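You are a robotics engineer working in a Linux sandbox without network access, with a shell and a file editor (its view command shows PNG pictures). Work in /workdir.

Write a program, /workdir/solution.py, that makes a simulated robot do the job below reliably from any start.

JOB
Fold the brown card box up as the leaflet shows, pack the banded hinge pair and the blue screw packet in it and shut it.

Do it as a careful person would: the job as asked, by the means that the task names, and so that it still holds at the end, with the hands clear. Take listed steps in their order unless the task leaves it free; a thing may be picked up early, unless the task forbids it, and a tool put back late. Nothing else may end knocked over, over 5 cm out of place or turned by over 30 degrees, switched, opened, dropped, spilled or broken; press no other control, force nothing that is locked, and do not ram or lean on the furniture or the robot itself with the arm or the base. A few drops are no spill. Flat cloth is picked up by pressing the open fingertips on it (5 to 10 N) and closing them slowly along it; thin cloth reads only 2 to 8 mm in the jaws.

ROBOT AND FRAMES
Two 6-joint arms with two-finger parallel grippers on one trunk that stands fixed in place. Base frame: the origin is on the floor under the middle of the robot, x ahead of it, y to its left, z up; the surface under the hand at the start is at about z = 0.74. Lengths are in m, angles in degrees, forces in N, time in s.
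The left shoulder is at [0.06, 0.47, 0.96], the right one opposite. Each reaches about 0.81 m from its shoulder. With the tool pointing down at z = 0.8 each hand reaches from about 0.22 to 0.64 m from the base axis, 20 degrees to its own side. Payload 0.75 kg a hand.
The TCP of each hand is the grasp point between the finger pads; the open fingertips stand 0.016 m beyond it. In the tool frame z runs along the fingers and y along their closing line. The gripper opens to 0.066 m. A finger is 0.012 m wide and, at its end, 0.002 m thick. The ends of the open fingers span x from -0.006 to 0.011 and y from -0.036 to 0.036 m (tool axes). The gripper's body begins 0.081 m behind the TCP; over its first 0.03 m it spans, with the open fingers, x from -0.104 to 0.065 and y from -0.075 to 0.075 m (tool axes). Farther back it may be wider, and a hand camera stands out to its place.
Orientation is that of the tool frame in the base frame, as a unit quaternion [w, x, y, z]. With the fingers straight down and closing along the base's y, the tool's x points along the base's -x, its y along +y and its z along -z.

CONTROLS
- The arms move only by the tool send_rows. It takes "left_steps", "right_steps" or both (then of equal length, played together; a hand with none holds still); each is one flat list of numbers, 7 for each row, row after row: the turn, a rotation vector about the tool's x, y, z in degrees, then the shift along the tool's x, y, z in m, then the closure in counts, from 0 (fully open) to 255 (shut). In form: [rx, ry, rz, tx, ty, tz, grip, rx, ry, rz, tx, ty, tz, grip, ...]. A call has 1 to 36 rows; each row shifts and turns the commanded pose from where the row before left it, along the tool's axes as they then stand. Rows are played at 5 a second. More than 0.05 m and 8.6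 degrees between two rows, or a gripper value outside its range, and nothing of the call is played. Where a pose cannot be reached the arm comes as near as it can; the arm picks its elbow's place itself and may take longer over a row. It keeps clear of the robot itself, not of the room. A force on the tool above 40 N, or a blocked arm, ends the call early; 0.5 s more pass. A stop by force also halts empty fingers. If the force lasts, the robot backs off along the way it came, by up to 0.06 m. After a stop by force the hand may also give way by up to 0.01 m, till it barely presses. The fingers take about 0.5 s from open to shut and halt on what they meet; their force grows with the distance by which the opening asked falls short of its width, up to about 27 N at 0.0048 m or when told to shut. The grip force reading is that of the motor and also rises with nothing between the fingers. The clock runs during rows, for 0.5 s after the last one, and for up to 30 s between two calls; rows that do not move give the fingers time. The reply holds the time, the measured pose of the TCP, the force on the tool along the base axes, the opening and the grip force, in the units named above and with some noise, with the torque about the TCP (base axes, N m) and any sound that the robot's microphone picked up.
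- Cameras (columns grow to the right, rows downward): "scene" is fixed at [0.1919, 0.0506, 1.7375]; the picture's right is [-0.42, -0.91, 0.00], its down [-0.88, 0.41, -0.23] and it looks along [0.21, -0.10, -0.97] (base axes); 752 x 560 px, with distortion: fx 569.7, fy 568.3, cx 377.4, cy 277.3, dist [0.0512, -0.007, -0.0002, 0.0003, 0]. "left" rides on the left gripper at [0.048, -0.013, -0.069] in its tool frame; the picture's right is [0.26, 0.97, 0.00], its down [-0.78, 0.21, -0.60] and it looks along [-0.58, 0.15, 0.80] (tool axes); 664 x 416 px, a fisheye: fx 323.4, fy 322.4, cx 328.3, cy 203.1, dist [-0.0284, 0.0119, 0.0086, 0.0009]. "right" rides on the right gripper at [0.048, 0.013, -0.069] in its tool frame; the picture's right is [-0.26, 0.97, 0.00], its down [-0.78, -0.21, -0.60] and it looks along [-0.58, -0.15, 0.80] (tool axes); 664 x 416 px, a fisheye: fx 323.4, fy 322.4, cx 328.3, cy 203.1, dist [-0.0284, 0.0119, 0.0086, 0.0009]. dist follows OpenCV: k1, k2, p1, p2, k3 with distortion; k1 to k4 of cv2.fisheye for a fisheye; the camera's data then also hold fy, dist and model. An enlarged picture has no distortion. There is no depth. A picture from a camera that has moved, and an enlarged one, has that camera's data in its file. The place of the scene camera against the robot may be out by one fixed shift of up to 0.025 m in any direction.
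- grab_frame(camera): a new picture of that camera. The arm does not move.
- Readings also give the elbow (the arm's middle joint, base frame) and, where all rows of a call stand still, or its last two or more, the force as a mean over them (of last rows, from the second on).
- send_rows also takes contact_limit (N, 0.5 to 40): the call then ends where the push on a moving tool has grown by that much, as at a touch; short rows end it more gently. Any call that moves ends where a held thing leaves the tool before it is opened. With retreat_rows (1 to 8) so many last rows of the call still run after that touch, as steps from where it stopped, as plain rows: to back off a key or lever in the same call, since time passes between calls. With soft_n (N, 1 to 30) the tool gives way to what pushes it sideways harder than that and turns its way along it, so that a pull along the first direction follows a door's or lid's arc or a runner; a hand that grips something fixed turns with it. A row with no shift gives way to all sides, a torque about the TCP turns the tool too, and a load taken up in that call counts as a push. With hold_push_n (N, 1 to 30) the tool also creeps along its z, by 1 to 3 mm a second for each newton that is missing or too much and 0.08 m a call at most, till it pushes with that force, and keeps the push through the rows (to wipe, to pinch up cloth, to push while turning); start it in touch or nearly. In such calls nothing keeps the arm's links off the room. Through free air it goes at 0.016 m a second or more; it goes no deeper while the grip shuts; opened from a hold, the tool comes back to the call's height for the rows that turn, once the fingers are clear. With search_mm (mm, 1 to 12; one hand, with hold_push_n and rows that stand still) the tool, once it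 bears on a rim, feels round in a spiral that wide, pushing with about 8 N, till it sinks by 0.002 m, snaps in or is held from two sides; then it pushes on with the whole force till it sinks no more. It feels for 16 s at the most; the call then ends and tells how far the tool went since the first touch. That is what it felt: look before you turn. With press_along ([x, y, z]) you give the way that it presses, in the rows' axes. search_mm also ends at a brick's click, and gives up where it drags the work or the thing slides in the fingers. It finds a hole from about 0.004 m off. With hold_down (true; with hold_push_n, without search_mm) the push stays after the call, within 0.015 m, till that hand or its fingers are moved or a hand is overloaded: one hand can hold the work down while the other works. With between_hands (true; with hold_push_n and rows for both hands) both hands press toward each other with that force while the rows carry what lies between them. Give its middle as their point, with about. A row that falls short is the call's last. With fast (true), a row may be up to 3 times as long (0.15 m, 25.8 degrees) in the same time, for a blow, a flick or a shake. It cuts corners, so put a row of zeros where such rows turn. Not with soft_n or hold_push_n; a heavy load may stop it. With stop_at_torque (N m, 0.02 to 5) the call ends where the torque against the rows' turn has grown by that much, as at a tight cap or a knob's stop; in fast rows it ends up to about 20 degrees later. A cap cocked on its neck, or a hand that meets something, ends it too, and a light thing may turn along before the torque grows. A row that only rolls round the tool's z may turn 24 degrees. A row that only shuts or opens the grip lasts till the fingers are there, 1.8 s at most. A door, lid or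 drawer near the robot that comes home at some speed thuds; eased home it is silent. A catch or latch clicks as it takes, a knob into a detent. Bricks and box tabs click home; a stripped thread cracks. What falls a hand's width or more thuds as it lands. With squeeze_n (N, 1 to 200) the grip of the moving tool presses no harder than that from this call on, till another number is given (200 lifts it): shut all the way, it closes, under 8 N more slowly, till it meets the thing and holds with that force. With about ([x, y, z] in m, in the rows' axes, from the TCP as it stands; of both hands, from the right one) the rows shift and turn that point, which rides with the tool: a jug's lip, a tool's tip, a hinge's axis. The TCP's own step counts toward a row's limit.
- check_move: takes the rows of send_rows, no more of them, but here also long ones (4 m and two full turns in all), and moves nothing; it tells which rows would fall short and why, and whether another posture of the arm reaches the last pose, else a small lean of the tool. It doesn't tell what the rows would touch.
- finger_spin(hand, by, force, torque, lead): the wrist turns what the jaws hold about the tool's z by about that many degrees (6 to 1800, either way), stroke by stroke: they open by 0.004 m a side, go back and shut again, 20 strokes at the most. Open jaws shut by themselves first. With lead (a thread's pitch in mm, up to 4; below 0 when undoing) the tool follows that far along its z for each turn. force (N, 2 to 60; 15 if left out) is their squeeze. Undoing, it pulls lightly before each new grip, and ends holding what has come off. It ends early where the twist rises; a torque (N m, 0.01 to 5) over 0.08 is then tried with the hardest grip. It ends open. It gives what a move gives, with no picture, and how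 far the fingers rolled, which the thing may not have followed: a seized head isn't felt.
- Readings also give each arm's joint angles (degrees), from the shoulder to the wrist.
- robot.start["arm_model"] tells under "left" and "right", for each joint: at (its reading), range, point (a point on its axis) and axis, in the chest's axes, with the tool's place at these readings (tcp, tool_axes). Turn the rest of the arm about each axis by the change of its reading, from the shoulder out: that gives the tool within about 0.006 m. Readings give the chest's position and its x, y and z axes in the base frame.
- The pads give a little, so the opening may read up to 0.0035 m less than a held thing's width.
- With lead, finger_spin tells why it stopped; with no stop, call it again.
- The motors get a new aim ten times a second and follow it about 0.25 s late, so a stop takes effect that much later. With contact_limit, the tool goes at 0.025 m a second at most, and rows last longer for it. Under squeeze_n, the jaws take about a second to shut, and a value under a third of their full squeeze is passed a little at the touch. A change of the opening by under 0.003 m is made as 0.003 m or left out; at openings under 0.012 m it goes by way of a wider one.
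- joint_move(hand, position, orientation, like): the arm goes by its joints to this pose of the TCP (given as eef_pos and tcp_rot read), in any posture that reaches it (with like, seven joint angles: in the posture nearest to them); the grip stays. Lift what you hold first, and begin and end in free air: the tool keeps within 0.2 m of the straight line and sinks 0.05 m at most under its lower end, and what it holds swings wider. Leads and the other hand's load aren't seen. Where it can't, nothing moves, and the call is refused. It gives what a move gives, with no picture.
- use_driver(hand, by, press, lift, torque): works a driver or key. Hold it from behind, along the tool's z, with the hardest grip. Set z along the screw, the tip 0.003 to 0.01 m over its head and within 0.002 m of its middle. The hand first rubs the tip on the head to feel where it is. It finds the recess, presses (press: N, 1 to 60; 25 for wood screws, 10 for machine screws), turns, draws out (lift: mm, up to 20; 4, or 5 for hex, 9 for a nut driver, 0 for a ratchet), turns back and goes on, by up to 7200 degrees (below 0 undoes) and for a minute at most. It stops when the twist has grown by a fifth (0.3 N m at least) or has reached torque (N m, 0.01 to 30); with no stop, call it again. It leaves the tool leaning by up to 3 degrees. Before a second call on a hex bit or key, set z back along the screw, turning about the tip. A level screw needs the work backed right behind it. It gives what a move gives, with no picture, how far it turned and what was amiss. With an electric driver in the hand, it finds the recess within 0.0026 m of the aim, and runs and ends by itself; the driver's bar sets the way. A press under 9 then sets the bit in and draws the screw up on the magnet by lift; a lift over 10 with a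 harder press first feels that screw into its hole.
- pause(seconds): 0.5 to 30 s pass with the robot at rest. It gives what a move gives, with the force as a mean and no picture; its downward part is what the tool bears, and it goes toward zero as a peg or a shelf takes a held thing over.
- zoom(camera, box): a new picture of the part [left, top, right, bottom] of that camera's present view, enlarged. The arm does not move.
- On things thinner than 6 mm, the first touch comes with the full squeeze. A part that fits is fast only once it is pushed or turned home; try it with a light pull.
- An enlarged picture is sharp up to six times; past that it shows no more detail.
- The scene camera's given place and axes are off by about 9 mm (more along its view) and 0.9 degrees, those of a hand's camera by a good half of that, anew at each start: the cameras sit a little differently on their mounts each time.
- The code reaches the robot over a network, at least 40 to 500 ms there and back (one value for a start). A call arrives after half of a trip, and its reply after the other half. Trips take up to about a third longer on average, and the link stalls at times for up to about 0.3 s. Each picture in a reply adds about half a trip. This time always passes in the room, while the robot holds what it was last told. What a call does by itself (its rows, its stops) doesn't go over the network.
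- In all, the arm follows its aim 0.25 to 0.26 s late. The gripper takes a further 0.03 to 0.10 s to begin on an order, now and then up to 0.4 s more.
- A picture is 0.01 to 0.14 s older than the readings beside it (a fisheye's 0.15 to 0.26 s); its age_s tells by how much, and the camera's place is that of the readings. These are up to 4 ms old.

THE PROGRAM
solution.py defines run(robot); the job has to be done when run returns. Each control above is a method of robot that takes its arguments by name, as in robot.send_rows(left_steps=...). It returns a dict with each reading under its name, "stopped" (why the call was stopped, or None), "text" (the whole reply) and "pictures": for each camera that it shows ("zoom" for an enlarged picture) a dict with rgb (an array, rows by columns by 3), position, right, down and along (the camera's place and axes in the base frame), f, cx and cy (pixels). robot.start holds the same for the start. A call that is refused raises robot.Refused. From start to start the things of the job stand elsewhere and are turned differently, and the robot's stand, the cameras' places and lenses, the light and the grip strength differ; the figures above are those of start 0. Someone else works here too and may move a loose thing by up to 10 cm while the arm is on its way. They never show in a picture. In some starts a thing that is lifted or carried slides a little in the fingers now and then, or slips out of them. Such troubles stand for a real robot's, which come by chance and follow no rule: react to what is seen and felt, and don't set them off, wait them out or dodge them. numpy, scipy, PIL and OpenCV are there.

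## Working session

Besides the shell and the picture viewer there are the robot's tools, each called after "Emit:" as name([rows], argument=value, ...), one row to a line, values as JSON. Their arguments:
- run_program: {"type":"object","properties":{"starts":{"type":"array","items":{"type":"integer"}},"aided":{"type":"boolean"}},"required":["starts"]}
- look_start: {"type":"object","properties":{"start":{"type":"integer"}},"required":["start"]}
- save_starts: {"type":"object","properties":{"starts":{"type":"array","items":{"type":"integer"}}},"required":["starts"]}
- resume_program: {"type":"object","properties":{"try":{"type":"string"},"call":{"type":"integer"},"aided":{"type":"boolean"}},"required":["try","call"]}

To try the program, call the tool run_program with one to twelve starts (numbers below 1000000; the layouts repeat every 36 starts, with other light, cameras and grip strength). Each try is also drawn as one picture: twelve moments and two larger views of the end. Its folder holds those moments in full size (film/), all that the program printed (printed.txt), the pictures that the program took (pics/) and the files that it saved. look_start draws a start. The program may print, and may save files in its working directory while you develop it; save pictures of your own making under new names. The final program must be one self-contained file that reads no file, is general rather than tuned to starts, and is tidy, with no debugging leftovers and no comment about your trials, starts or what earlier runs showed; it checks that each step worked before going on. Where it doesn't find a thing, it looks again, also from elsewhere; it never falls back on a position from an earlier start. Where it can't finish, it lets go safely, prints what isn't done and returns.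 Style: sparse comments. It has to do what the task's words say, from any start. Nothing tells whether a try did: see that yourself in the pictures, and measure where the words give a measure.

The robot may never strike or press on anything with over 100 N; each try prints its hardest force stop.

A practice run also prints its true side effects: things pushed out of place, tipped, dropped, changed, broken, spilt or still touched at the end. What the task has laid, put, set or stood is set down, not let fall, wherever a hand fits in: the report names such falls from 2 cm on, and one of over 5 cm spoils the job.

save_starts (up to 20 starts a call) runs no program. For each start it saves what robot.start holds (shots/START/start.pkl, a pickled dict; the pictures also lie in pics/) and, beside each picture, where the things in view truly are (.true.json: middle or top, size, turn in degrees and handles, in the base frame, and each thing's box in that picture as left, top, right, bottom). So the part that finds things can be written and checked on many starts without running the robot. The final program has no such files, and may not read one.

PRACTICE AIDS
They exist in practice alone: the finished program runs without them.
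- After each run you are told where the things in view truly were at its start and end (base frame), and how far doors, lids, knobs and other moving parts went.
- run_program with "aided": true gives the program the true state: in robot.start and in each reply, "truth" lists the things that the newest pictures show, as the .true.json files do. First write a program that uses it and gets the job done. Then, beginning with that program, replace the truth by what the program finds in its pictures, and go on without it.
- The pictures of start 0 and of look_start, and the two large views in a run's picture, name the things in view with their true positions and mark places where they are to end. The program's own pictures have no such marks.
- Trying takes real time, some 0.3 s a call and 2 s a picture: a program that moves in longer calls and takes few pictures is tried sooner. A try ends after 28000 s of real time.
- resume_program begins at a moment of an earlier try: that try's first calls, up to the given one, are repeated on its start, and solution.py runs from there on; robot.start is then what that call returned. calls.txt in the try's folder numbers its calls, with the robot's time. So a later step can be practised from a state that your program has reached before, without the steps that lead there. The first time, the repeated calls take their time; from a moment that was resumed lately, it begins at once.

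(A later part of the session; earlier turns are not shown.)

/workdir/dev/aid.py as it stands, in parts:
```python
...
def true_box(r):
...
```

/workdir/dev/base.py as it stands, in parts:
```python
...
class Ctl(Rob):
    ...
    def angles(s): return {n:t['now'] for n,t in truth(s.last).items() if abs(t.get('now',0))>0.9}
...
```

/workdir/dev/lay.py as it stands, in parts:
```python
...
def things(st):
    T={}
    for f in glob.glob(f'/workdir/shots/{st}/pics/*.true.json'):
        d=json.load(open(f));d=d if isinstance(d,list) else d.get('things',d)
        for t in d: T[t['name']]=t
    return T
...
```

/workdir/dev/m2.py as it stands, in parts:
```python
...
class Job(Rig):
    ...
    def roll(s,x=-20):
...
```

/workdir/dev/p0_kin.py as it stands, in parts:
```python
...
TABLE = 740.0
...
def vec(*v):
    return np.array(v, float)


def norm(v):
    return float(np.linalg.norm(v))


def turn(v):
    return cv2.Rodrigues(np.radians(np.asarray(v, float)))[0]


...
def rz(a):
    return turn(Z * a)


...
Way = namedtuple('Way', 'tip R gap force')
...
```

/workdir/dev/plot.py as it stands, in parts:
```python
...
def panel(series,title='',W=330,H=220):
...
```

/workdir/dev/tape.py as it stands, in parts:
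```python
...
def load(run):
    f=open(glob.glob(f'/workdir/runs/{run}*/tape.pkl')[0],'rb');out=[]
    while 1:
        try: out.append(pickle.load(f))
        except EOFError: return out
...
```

View /tmp/b.png

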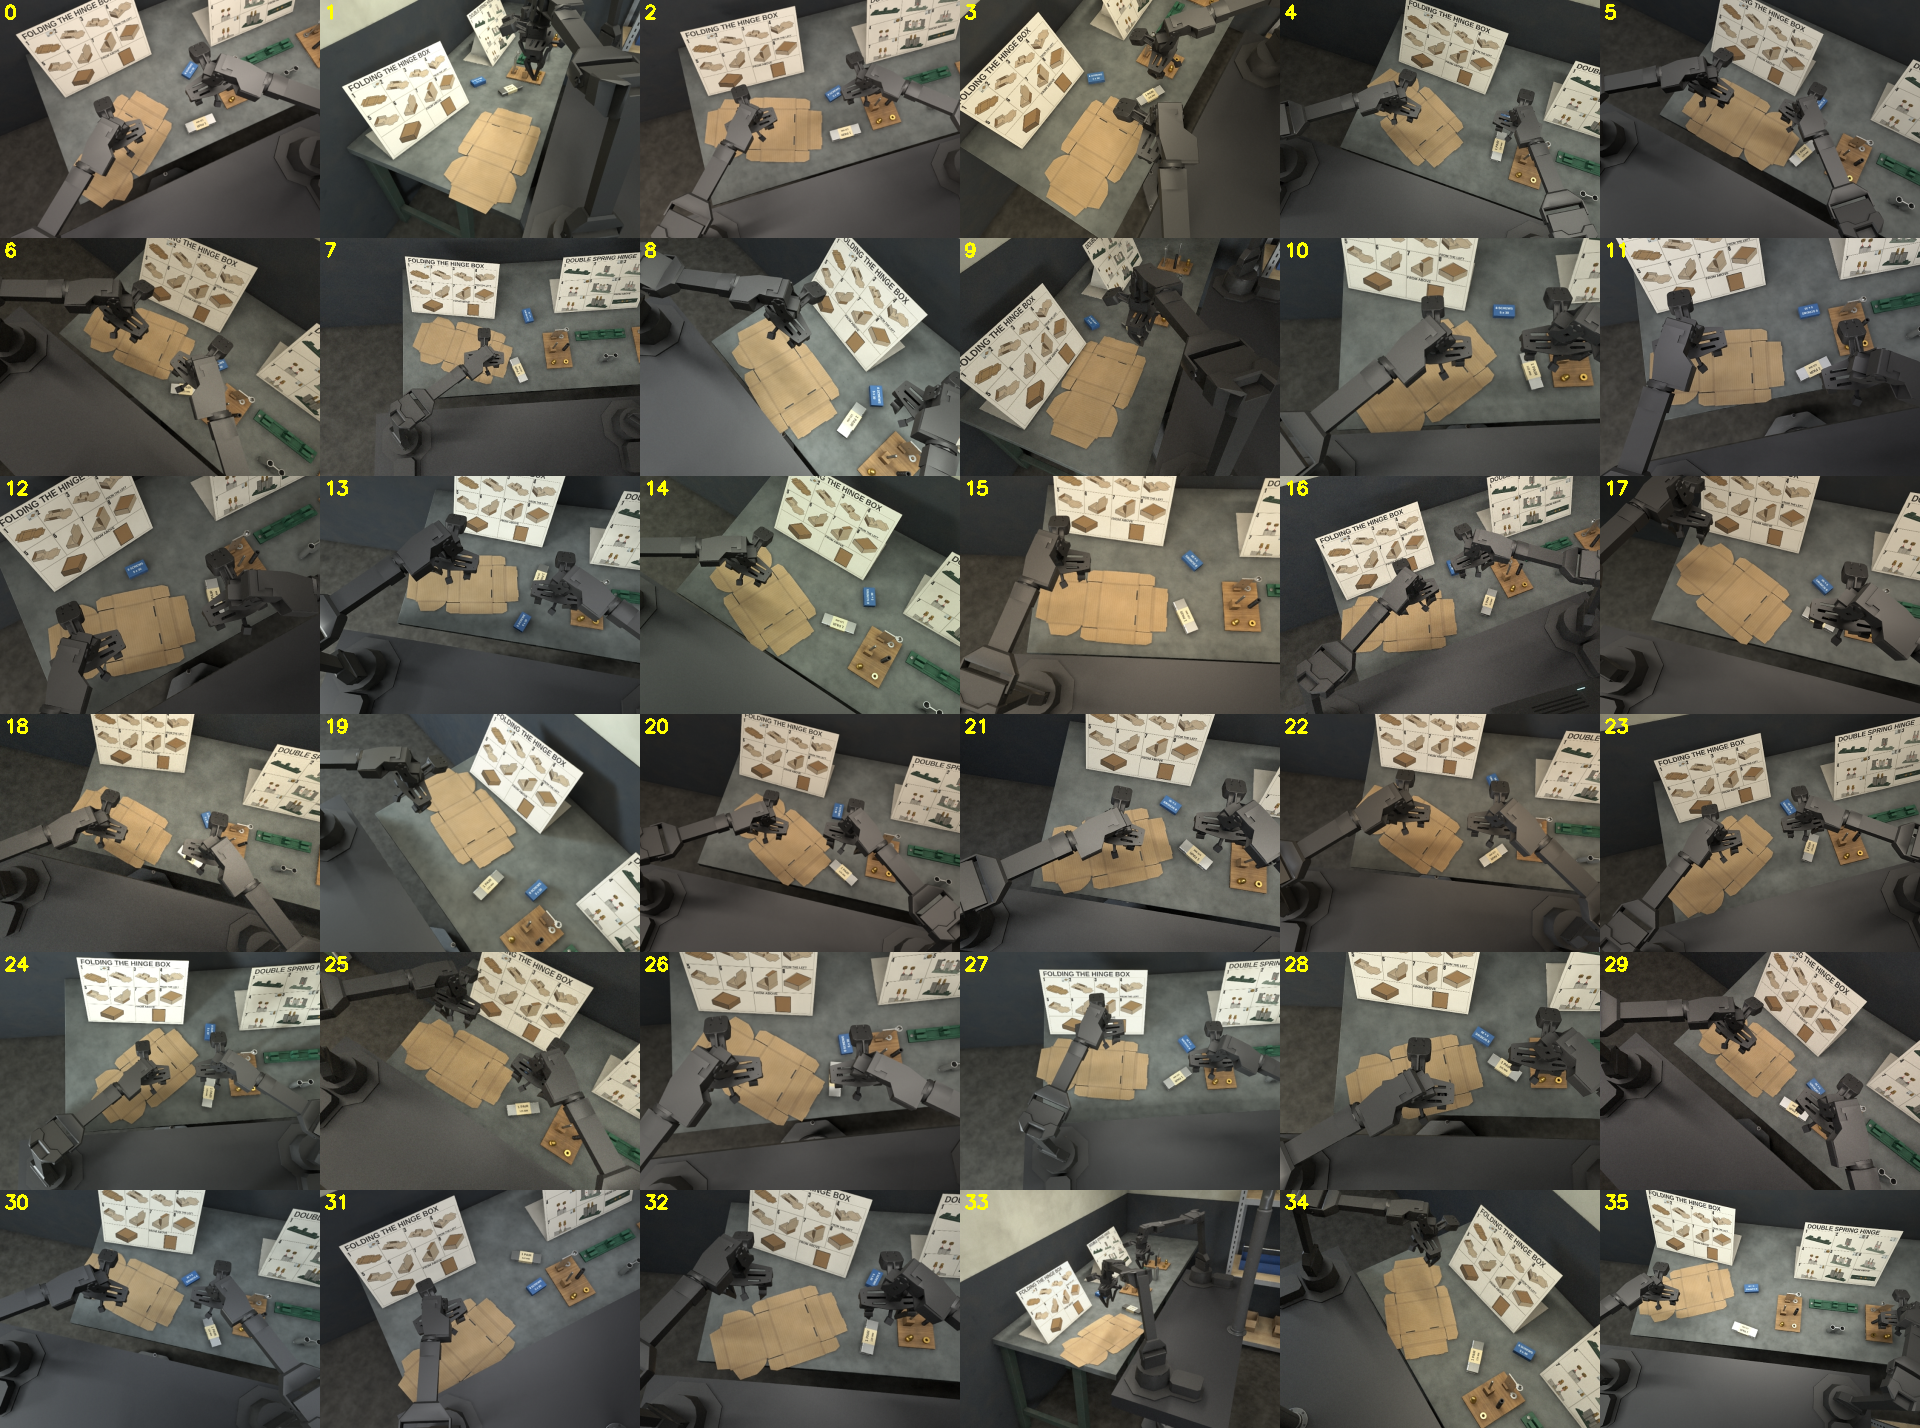

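View /tmp/a.png

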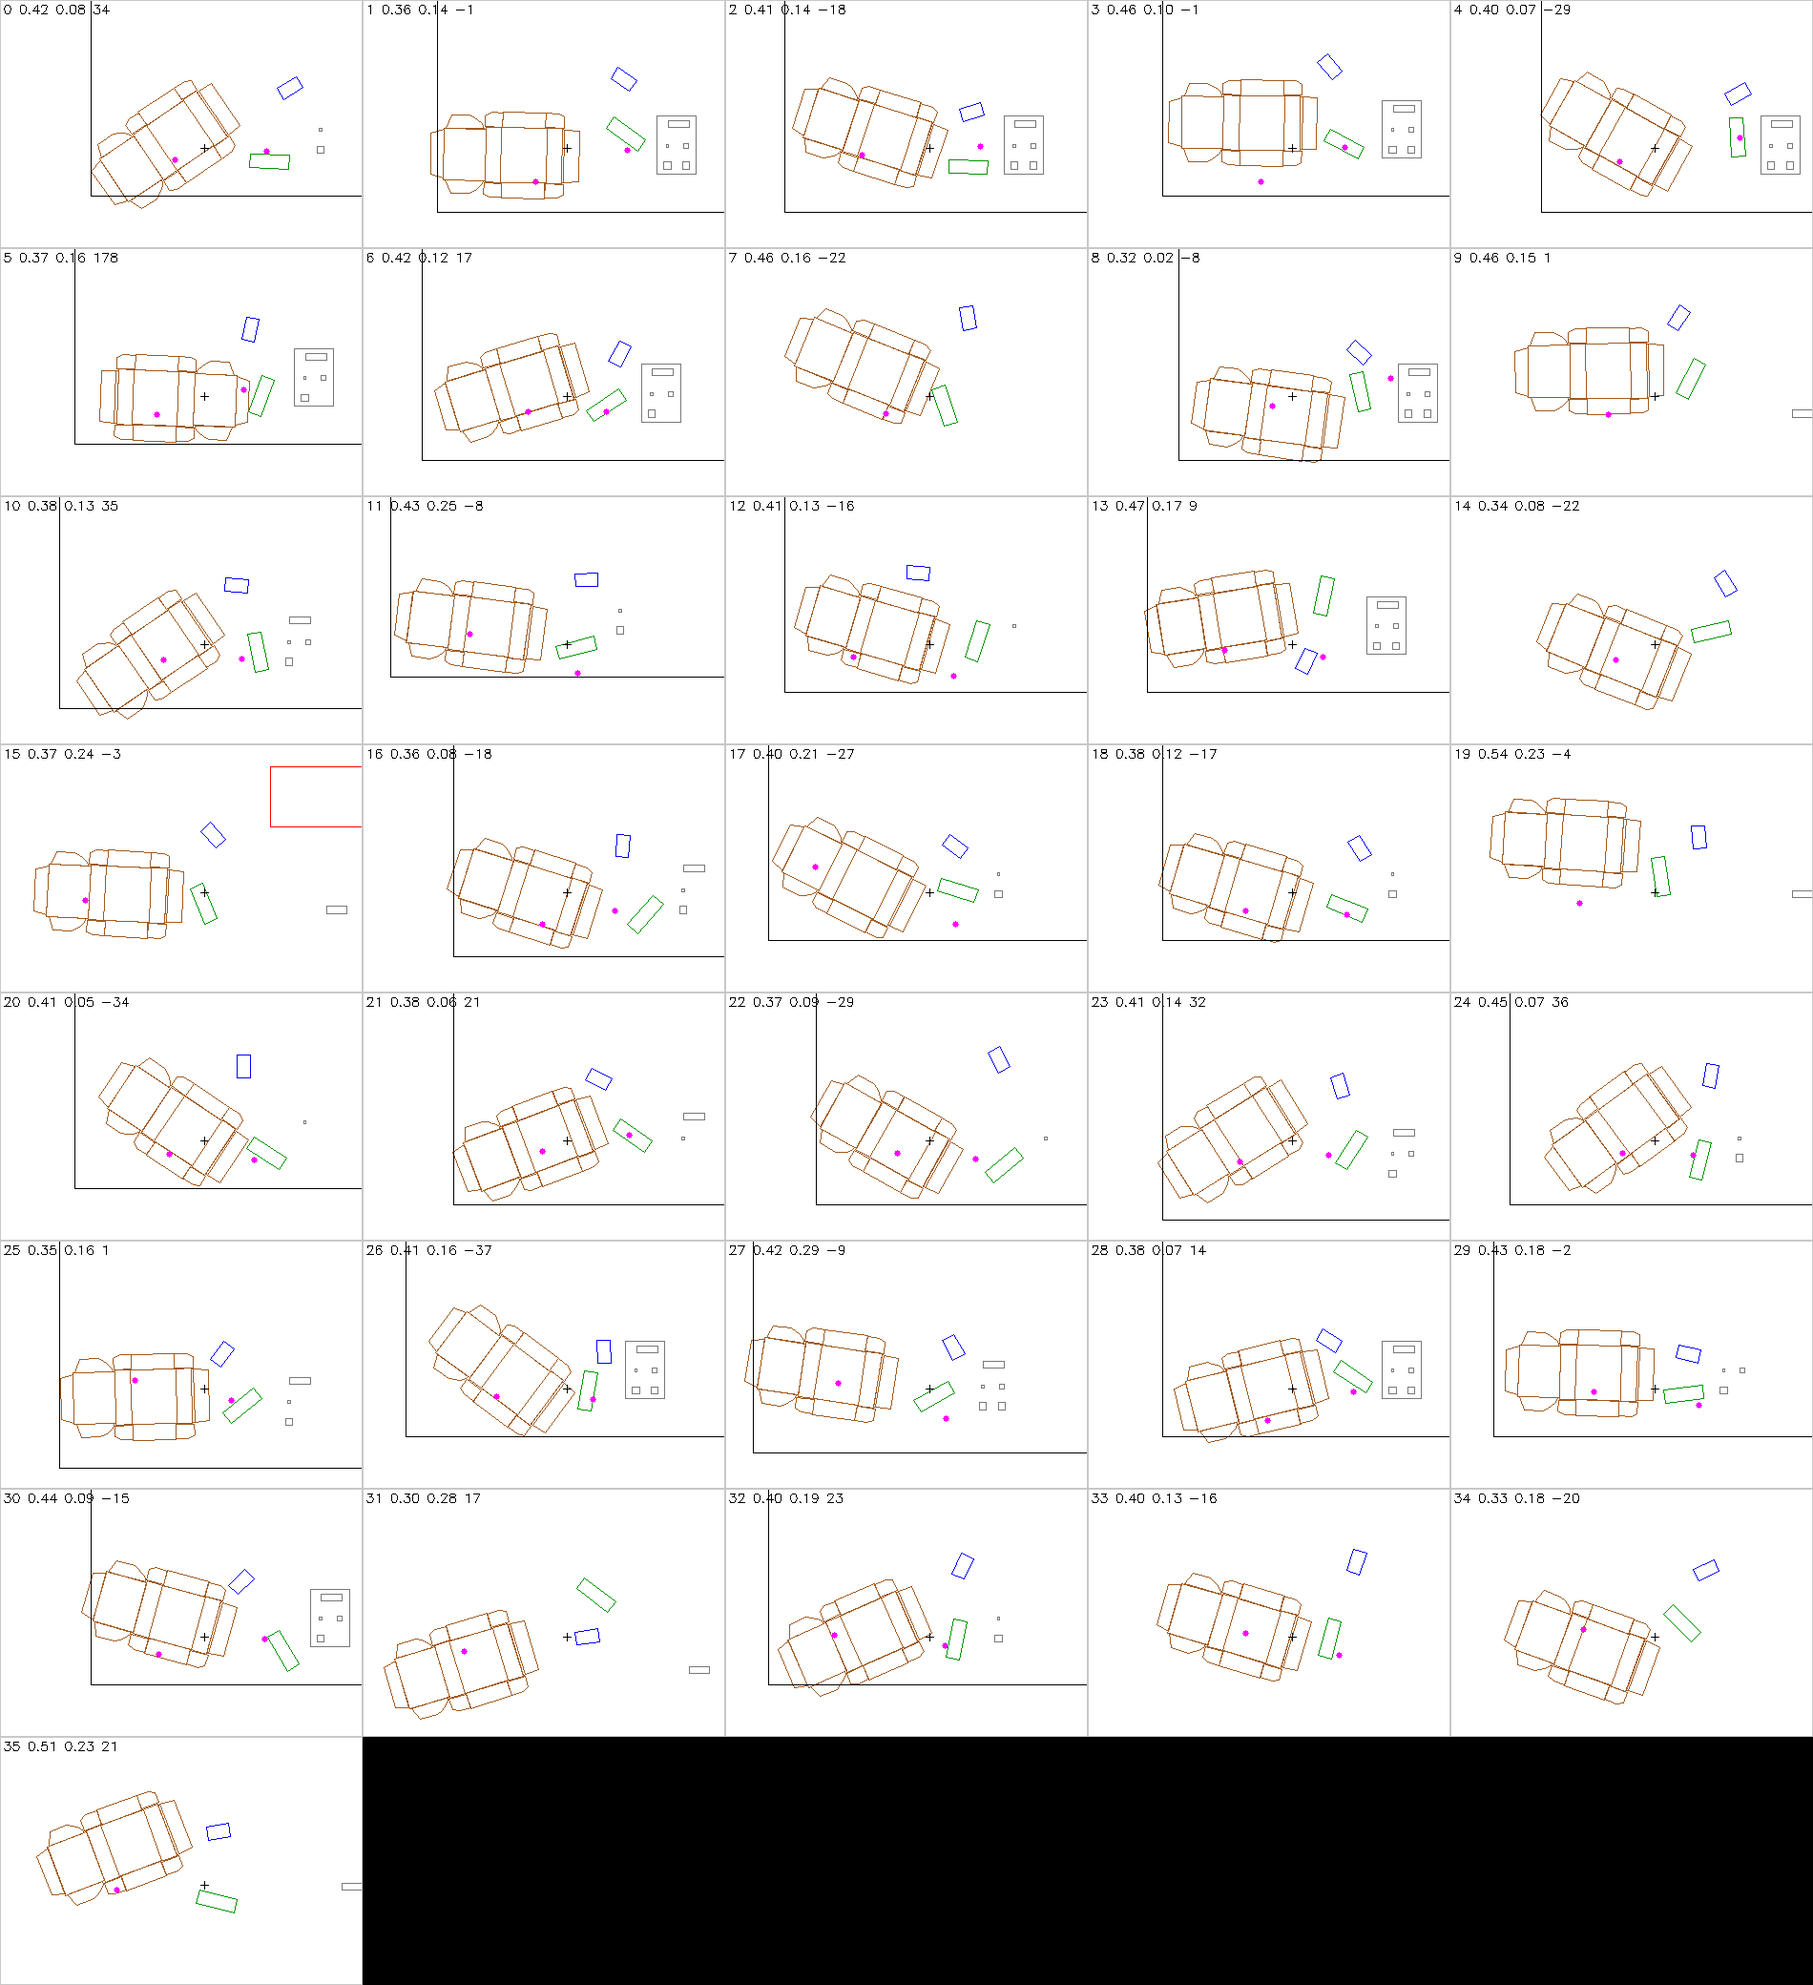

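```bash
cd /workdir; python - <<'E'
import cv2,numpy as np,glob
ims=[cv2.imread(f'shots/{st}/pics/000_{h}.png') for st,h in((0,'left'),(6,'left'),(9,'left'),(19,'left'),(4,'right'),(13,'right'))]
print([m.shape for m in ims])
ims=[cv2.resize(m,(664,416)) for m in ims]
cv2.imwrite('/tmp/b.png',np.vstack([np.hstack(ims[i:i+2]) for i in range(0,6,2)]))
import pickle
for st in range(0,36,3):
    S=pickle.load(open(f'shots/{st}/start.pkl','rb'));c=S['pictures']['left'];s=S['pictures']['scene']
    print(st,c['rgb'].shape,round(c['f']),round(c['cx']),c.get('model'),s['rgb'].shape,round(s['f']),np.round(s['position'],2),np.round(S['left_eef_pos'],2),np.round(S['right_eef_pos'],2))
print(S.keys(),c.keys())
E
```

```text
[(416, 664, 3), (416, 664, 3), (416, 664, 3), (416, 664, 3), (416, 664, 3), (416, 664, 3)]
0 (416, 664, 3) 323 328 fisheye (560, 752, 3) 570 [0.19 0.05 1.74] [0.34 0.09 1.  ] [ 0.37 -0.2   1.04]
3 (416, 664, 3) 323 328 fisheye (560, 752, 3) 561 [0.27 0.3  1.66] [0.27 0.1  1.06] [ 0.38 -0.17  0.97]
6 (416, 664, 3) 323 328 fisheye (560, 752, 3) 530 [ 0.19 -0.13  1.67] [0.33 0.13 1.03] [ 0.33 -0.13  1.03]
9 (416, 664, 3) 323 328 fisheye (560, 752, 3) 575 [0.21 0.65 1.53] [0.32 0.15 1.02] [ 0.35 -0.69  0.99]
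12 (416, 664, 3) 323 328 fisheye (560, 752, 3) 705 [0.21 0.12 1.73] [0.34 0.24 1.02] [ 0.28 -0.08  1.06]
15 (416, 664, 3) 323 328 fisheye (560, 752, 3) 749 [0.06 0.21 1.86] [0.36 0.38 1.08] [ 0.39 -0.61  0.94]
18 (416, 664, 3) 323 328 fisheye (560, 752, 3) 503 [ 0.23 -0.05  1.74] [0.32 0.15 1.01] [ 0.31 -0.17  1.05]
21 (416, 664, 3) 323 328 fisheye (560, 752, 3) 630 [0.16 0.03 1.71] [0.34 0.08 0.98] [ 0.4  -0.2   1.01]
24 (416, 664, 3) 323 328 fisheye (560, 752, 3) 749 [0.11 0.09 2.06] [0.34 0.1  0.98] [ 0.33 -0.12  1.03]
27 (416, 664, 3) 323 328 fisheye (560, 752, 3) 749 [-0.06  0.26  2.04] [0.4  0.29 1.08] [ 0.29 -0.05  1.07]
30 (416, 664, 3) 323 328 fisheye (560, 752, 3) 549 [ 0.14 -0.06  1.73] [0.32 0.14 1.02] [ 0.37 -0.19  0.98]
33 (416, 664, 3) 323 328 fisheye (560, 752, 3) 749 [-0.18  1.38  1.72] [0.39 0.15 0.95] [ 0.32 -0.15  1.03]
dict_keys(['stopped', 'text', 't', 'left_eef_pos', 'left_tcp_rot', 'left_wrist_force', 'left_moment', 'left_grip_width', 'left_gripper_force', 'left_joint angles', 'left_elbow', 'right_eef_pos', 'right_tcp_rot', 'right_wrist_force', 'right_moment', 'right_grip_width', 'right_gripper_force', 'right_joint angles', 'right_elbow', 'chest position', 'chest axes', 'pictures', 'arm_model']) dict_keys(['position', 'right', 'down', 'along', 'f', 'cx', 'cy', 'fy', 'dist', 'model', 'age_s', 'rgb'])
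```

View /tmp/b.png

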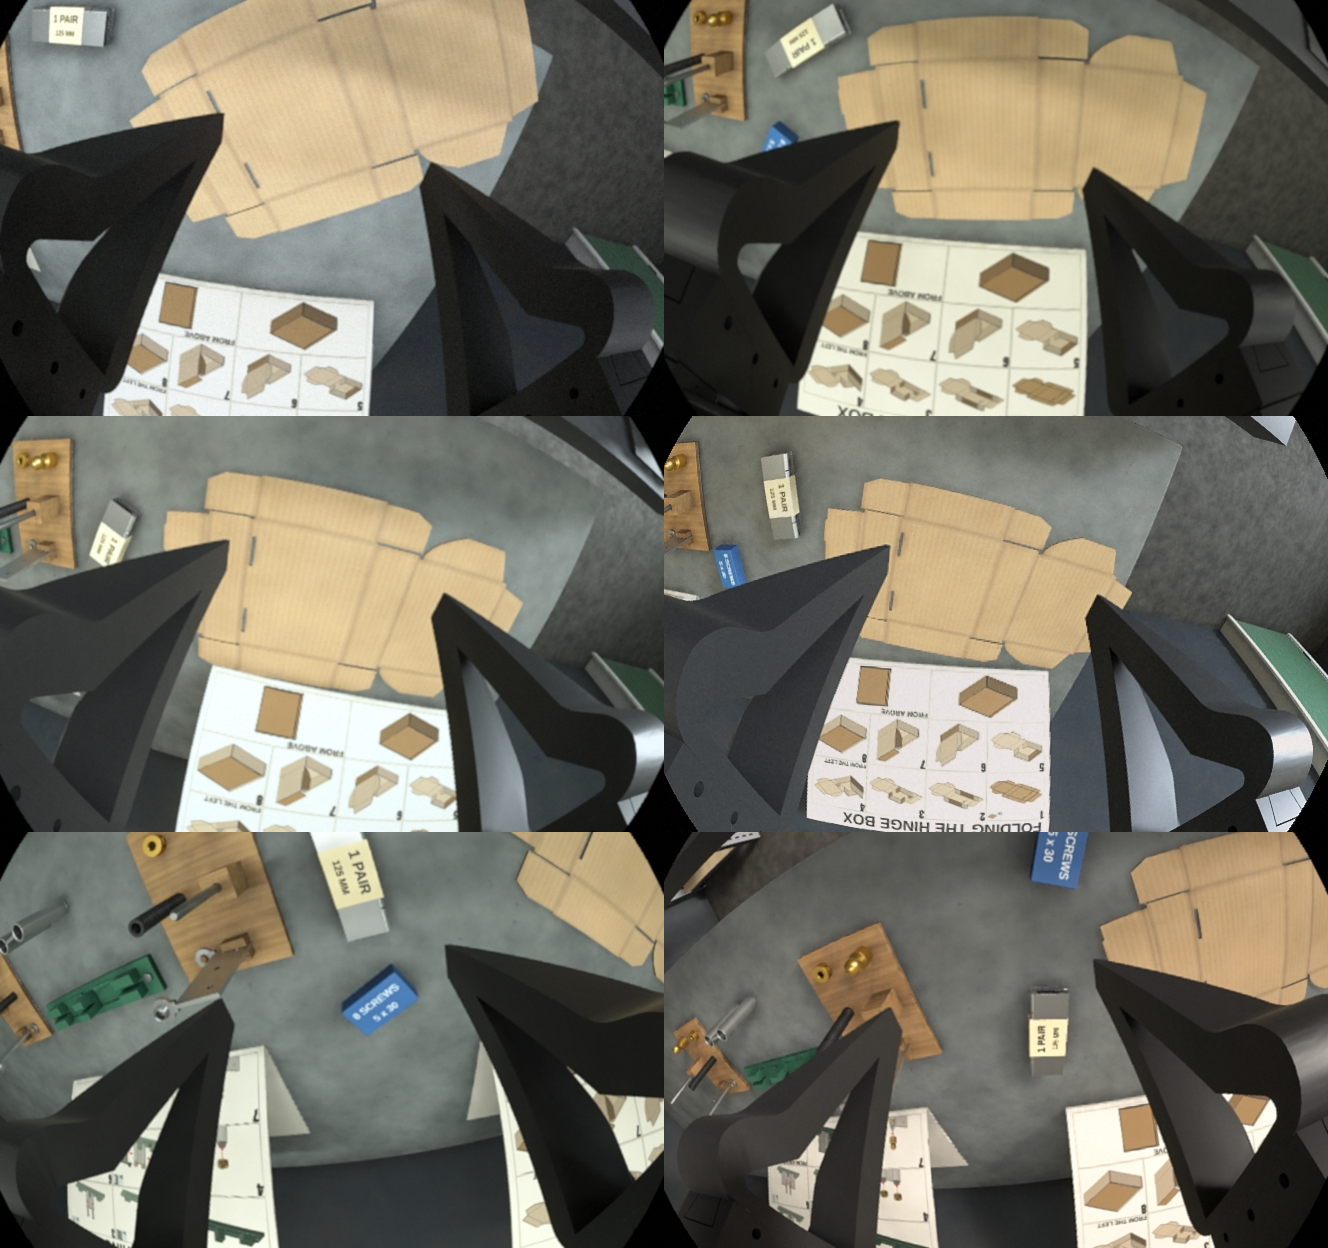

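```bash
cd /workdir; cp dev/p0_kin.py src/a_kin.py; cat > src/b_box.py <<'E'
# ---------------------------------------------------------------- the blank

CARD = 3.0
# Box frame: origin under the middle of the floor, +y toward the lid. Each panel: parent, a point on its crease, outward direction, outline.
Panel = namedtuple('Panel', 'parent crease out outline')


def mirrored(outline):
    return [(-x, y) for x, y in outline[::-1]]


def symmetric(*half):
    return list(half) + mirrored(half)


PANELS = {
    'floor': Panel(None, (0, 0), (0, 1), symmetric((86.5, -71.6), (86.5, 71.6))),
    'front wall': Panel('floor', (0, -71.6), (0, -1), symmetric((87.8, -121.7), (87.8, -76.8), (86.5, -71.6))),
    'wall top': Panel('front wall', (0, -121.7), (0, -1), symmetric((83.7, -128.3), (83.9, -121.7))),
    'inner wall': Panel('wall top', (0, -128.3), (0, -1), symmetric((80.7, -175), (83.7, -128.3))),
    'back wall': Panel('floor', (0, 71.6), (0, 1), symmetric((86.6, 71.6), (86.6, 121.6))),
    'lid': Panel('back wall', (0, 121.6), (0, 1), symmetric((82.5, 121.6), (82.5, 254.5))),
    'flap': Panel('lid', (0, 254.5), (0, 1), symmetric((77.3, 254.5), (65.8, 295.7)))}
for side, sign, flip in (('far', 1, list), ('near', -1, mirrored)):
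    PANELS.update({
        f'{side} side': Panel('floor', (86.5 * sign, 10), (sign, 0), flip([(86.5, -68.2), (136.5, -68.2), (136.5, 68.2), (86.5, 68.2)])),
        f'{side} front ear': Panel(f'{side} side', (86.5 * sign, -68.2), (0, -1),
                                   flip([(89.5, -68.2), (89.5, -127.2), (124.6, -127.2), (134.6, -107.2), (134.6, -68.2)])),
        f'{side} back ear': Panel(f'{side} side', (86.5 * sign, 68.2), (0, 1),
                                  flip([(89.5, 68.2), (134.6, 68.2), (134.6, 105.2), (124.6, 125.2), (89.5, 125.2)])),
        f'{side} wing': Panel('lid', (82.3 * sign, 202), (sign, 0), flip([(82.5, 127.6), (90.6, 129), (98.9, 134.8), (107.3, 144.3),
                                                                       (115.9, 157.4), (124.3, 173.5), (124.3, 231.1), (82.5, 247.3)])),
        f'{side} tab': Panel('inner wall', (0, -175), (0, -1), flip([(30, -175), (31.9, -178), (63.1, -178), (65, -175)]))})


def both_faces(outline, step=None):
    ring = np.array(outline, float)
    if step:
        ring = np.vstack([np.linspace(a, b, int(norm(b - a) / step) + 1, endpoint=False) for a, b in zip(ring, np.roll(ring, -1, 0))])
    return np.vstack([np.c_[ring, np.full(len(ring), z)] for z in (0, CARD)])


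CORNERS = {name: both_faces(panel.outline) for name, panel in PANELS.items()}
EDGES = {name: both_faces(panel.outline, 5) for name, panel in PANELS.items()}


class Box(namedtuple('Box', 'x y yaw angles')):
    """Where the box stands, and how far each crease is folded."""

    @property
    def origin(self):
        return vec(self.x, self.y, TABLE)

    def point(self, p):
        return self.origin + np.asarray(p, float) @ rz(self.yaw).T

    def local(self, p):
        return (np.asarray(p, float) - self.origin) @ rz(self.yaw)

    def way(self, tip, R, gap=None, force=(0, 0, 0)):
        return Way(self.point(tip), rz(self.yaw) @ R, gap, rz(self.yaw) @ np.asarray(force, float))

    def angle(self, name):
        return self.angles.get(name, 0.0)

    def folded(self, angles):
        return self._replace(angles={**self.angles, **angles})

    def place(self, points):
        """Points given per panel on the flat blank, as they now stand in the base frame."""
        frames = {None: (self.origin, rz(self.yaw))}
        for name, (parent, crease, out, _) in PANELS.items():
            t, R = frames[parent]
            if self.angle(name):
                pivot, Q = vec(*crease, CARD / 2), turn(vec(out[1], -out[0], 0) * self.angle(name))
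                t, R = t + R @ (pivot - Q @ pivot), R @ Q
            frames[name] = t, R
        return {name: frames[name][0] + p @ frames[name][1].T for name, p in points.items()}
E
python - <<'E'
import sys;sys.path.insert(0,'/workdir/dev')
import pickle,numpy as np,cv2,glob,json
from lay import things
zs=set();ax=set()
for st in range(36):
    T=things(st);S=pickle.load(open(f'shots/{st}/start.pkl','rb'))
    zs.add(T['brown card box']['centre'][2]);ax.add(str(np.round(S['chest axes'],2).tolist())+str(np.round(S['chest position'],3)))
    r=T.get('steel rod',{}).get('centre');b=T.get('parts board',{})
    print(st,r,b.get('centre'),b.get('size'),end=' | ' if st%2==0 else '\n')
print(zs,len(ax),list(ax)[:4])
print({n:(t.get('centre'),t.get('size')) for n,t in things(4).items() if not n.startswith('brown')})
from tape import load
t=load('036');print([(n,list(r.keys())[:6]) for n,k,r in t[-1:]])
E
```

```text
0 [0.437, -0.368, 0.809] None None | 1 [0.387, -0.318, 0.809] [0.389, -0.348, 0.765] [0.124, 0.184, 0.05]
2 [0.387, -0.268, 0.809] [0.389, -0.298, 0.765] [0.124, 0.184, 0.05] | 3 [0.437, -0.318, 0.809] [0.439, -0.348, 0.765] [0.124, 0.184, 0.05]
4 [0.387, -0.368, 0.809] [0.389, -0.398, 0.765] [0.124, 0.184, 0.05] | 5 [0.437, -0.318, 0.809] [0.439, -0.348, 0.765] [0.124, 0.184, 0.05]
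6 [0.387, -0.268, 0.809] [0.389, -0.298, 0.765] [0.124, 0.184, 0.05] | 7 [0.437, -0.722, 0.809] [0.439, -0.692, 0.765] [0.124, 0.184, 0.05]
8 [0.387, -0.368, 0.809] [0.389, -0.398, 0.765] [0.124, 0.184, 0.05] | 9 [0.387, -0.722, 0.809] [0.389, -0.692, 0.765] [0.124, 0.184, 0.05]
10 [0.387, -0.268, 0.809] None None | 11 [0.487, -0.168, 0.809] None None
12 [0.437, -0.268, 0.809] None None | 13 [0.437, -0.268, 0.809] [0.439, -0.298, 0.765] [0.124, 0.184, 0.05]
14 [0.387, -0.822, 0.809] [0.389, -0.792, 0.765] [0.124, 0.184, 0.05] | 15 [0.387, -0.672, 0.809] [0.389, -0.642, 0.765] [0.124, 0.184, 0.05]
16 [0.387, -0.368, 0.809] None None | 17 [0.437, -0.218, 0.809] None None
18 [0.437, -0.318, 0.809] None None | 19 [0.437, -0.722, 0.809] [0.439, -0.692, 0.765] [0.124, 0.184, 0.05]
20 [0.437, -0.318, 0.809] None None | 21 [0.387, -0.368, 0.809] None None
22 [0.387, -0.368, 0.809] None None | 23 [0.337, -0.318, 0.809] None None
24 [0.387, -0.268, 0.809] None None | 25 [0.337, -0.268, 0.809] None None
26 [0.437, -0.218, 0.809] [0.439, -0.248, 0.765] [0.124, 0.184, 0.05] | 27 [0.387, -0.168, 0.809] None None
28 [0.437, -0.318, 0.809] [0.439, -0.348, 0.765] [0.124, 0.184, 0.05] | 29 [0.437, -0.218, 0.809] None None
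30 [0.437, -0.368, 0.809] [0.439, -0.398, 0.765] [0.124, 0.184, 0.05] | 31 [0.337, -0.672, 0.809] [0.339, -0.642, 0.765] [0.124, 0.184, 0.05]
32 [0.437, -0.218, 0.809] None None | 33 None None None
34 [0.387, -0.722, 0.809] [0.389, -0.692, 0.765] [0.124, 0.184, 0.05] | 35 [0.437, -0.722, 0.809] [0.439, -0.692, 0.765] [0.124, 0.184, 0.05]
{0.741} 8 ['[[1.0, 0.0, 0.0], [-0.0, 1.0, 0.0], [0.0, 0.0, 1.0]][-0.    0.    0.96]', '[[1.0, 0.0, 0.0], [0.0, 1.0, 0.0], [0.0, 0.0, 1.0]][ 0.   -0.    0.96]', '[[1.0, 0.0, 0.0], [-0.0, 1.0, 0.0], [0.0, 0.0, 1.0]][ 0.   -0.    0.96]', '[[1.0, 0.0, 0.0], [-0.0, 1.0, 0.0], [0.0, 0.0, 1.0]][-0.   -0.    0.96]']
{'banded hinge pair': ([0.414, -0.262, 0.749], [0.123, 0.043, 0.018]), 'blue screw packet': ([0.551, -0.263, 0.751], [0.072, 0.042, 0.022]), 'steel rod': ([0.387, -0.368, 0.809], [0.008, 0.008, 0.118]), 'lugged wing': ([0.455, -0.404, 0.805], [0.066, 0.022, 0.109]), 'black coil spring': ([0.387, -0.428, 0.791], [0.016, 0.016, 0.082]), 'brass finial': ([0.324, -0.368, 0.769], [0.022, 0.022, 0.038]), 'parts board': ([0.389, -0.398, 0.765], [0.124, 0.184, 0.05]), 'brass tension collar': ([0.324, -0.428, 0.755], [0.022, 0.022, 0.011])}
[('zoom', ['stopped', 'text', '3.43 times; it has an f, cx and cy of its own', 'truth', 'pictures'])]
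```

```bash
cd /workdir; python - <<'E'
import sys;sys.path.insert(0,'/workdir/dev')
import pickle,numpy as np,cv2
from scipy.spatial.transform import Rotation
np.set_printoptions(precision=3,suppress=True,linewidth=200)
for st in (0,9,13):
    S=pickle.load(open(f'shots/{st}/start.pkl','rb'))
    for h in('left','right'):
        c=S['pictures'][h];w,x,y,z=S[h+'_tcp_rot'];R=Rotation.from_quat([x,y,z,w]).as_matrix();C=np.array([c['right'],c['down'],c['along']]).T
        print(st,h,R.T@(np.array(c['position'])-S[h+'_eef_pos'])*1000,(R.T@C).T.ravel(),c['position'],c['right'],S[h+'_tcp_rot'],c['age_s'])
# colour statistics
sys.path.insert(0,'/workdir/dev')
from boxm import *
from lay import things
for st in range(0,36,2):
    S=pickle.load(open(f'shots/{st}/start.pkl','rb'));T=things(st);bc,bR,yaw=true_box(list(T.values()));o=[]
    for cam in('scene','left'):
        c=S['pictures'][cam];im=cv2.GaussianBlur(c['rgb'].astype(np.float32),(0,0),1);s=im.sum(2);k=(im[...,0]-im[...,2])/(s+20)
        card=(k>.1)&(s>250);tab=(np.abs(k)<.06)&(s>270)&(s<450)
        o.append(f"{cam} card k {np.percentile(k[card],[10,50,90]).round(2)} s {np.median(s[card]):.0f} table k {np.percentile(k[tab],[5,50,95]).round(2)}")
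    print(st,*o)
E
```

```text
0 left [ 48.088 -12.707 -68.843] [ 0.256  0.967 -0.    -0.775  0.206 -0.598 -0.578  0.153  0.802] [0.294 0.08  1.066] [-0.255  0.967  0.011] [-0.003, 0.001, 1.0, 0.005] 0.243
0 right [ 47.264  13.141 -68.938] [-0.257  0.966 -0.001 -0.775 -0.207 -0.597 -0.577 -0.153  0.802] [ 0.322 -0.183  1.105] [ 0.255  0.967 -0.009] [-0.005, -0.001, 1.0, -0.004] 0.159
9 left [ 48.427 -12.644 -68.918] [ 0.258  0.966  0.001 -0.775  0.208 -0.597 -0.577  0.153  0.802] [0.274 0.134 1.085] [-0.256  0.967  0.009] [-0.004, 0.001, 1.0, 0.004] 0.215
9 right [ 47.296  12.937 -69.045] [-0.254  0.967 -0.    -0.776 -0.204 -0.597 -0.577 -0.152  0.802] [ 0.305 -0.676  1.065] [0.255 0.967 0.014] [-0.015, 0.0, 1.0, 0.011] 0.243
13 left [ 47.64  -12.352 -69.017] [ 0.258  0.966 -0.    -0.775  0.207 -0.597 -0.577  0.154  0.802] [0.312 0.201 1.13 ] [-0.26   0.966  0.009] [-0.003, -0.001, 1.0, 0.004] 0.193
13 right [ 47.027  12.304 -68.852] [-0.255  0.967  0.    -0.776 -0.204 -0.596 -0.577 -0.152  0.803] [ 0.293 -0.084  1.052] [ 0.253  0.968 -0.012] [-0.004, -0.001, 1.0, -0.005] 0.196
0 scene card k [0.11 0.16 0.2 ] s 407 table k [0.02 0.02 0.03] left card k [0.1  0.11 0.12] s 547 table k [-0.03 -0.02 -0.  ]
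2 scene card k [0.11 0.16 0.2 ] s 428 table k [0.02 0.02 0.04] left card k [0.11 0.12 0.12] s 522 table k [-0.02 -0.02  0.  ]
4 scene card k [0.11 0.15 0.18] s 382 table k [0.01 0.01 0.04] left card k [0.12 0.13 0.14] s 455 table k [-0.01 -0.01  0.02]
6 scene card k [0.12 0.18 0.21] s 353 table k [0.04 0.04 0.05] left card k [0.13 0.14 0.18] s 482 table k [0.   0.01 0.03]
8 scene card k [0.13 0.14 0.17] s 470 table k [-0.01 -0.    0.01] left card k [0.11 0.12 0.16] s 569 table k [-0.01 -0.01  0.01]
10 scene card k [0.14 0.16 0.18] s 334 table k [0.   0.01 0.03] left card k [0.15 0.16 0.17] s 411 table k [0.01 0.02 0.03]
12 scene card k [0.12 0.16 0.17] s 348 table k [0.01 0.04 0.05] left card k [0.14 0.14 0.15] s 496 table k [0.   0.01 0.03]
14 scene card k [0.14 0.15 0.18] s 373 table k [0.01 0.01 0.02] left card k [0.15 0.19 0.2 ] s 532 table k [0.04 0.06 0.06]
16 scene card k [0.12 0.16 0.2 ] s 399 table k [0.02 0.02 0.04] left card k [0.14 0.15 0.18] s 429 table k [0.01 0.02 0.04]
18 scene card k [0.12 0.17 0.2 ] s 446 table k [0.03 0.04 0.05] left card k [0.13 0.14 0.15] s 523 table k [-0.    0.01  0.02]
20 scene card k [0.12 0.17 0.2 ] s 386 table k [0.03 0.04 0.05] left card k [0.14 0.15 0.16] s 479 table k [0.01 0.02 0.03]
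22 scene card k [0.11 0.19 0.21] s 342 table k [0.04 0.05 0.06] left card k [0.15 0.16 0.18] s 437 table k [-0.04  0.03  0.04]
24 scene card k [0.13 0.15 0.16] s 406 table k [-0.01  0.    0.03] left card k [0.12 0.13 0.15] s 448 table k [-0.03 -0.01  0.01]
26 scene card k [0.12 0.15 0.18] s 407 table k [0.01 0.01 0.04] left card k [0.12 0.13 0.16] s 502 table k [-0.01 -0.01  0.02]
28 scene card k [0.12 0.16 0.19] s 395 table k [0.01 0.01 0.04] left card k [0.13 0.14 0.16] s 425 table k [0.   0.01 0.04]
30 scene card k [0.11 0.12 0.15] s 420 table k [-0.03 -0.03  0.01] left card k [0.12 0.13 0.14] s 480 table k [-0.01 -0.01  0.03]
32 scene card k [0.14 0.14 0.18] s 394 table k [-0.01 -0.    0.03] left card k [0.12 0.12 0.13] s 459 table k [-0.02 -0.02  0.  ]
34 scene card k [0.13 0.17 0.2 ] s 384 table k [0.01 0.03 0.04] left card k [0.14 0.16 0.17] s 402 table k [0.01 0.03 0.04]
```

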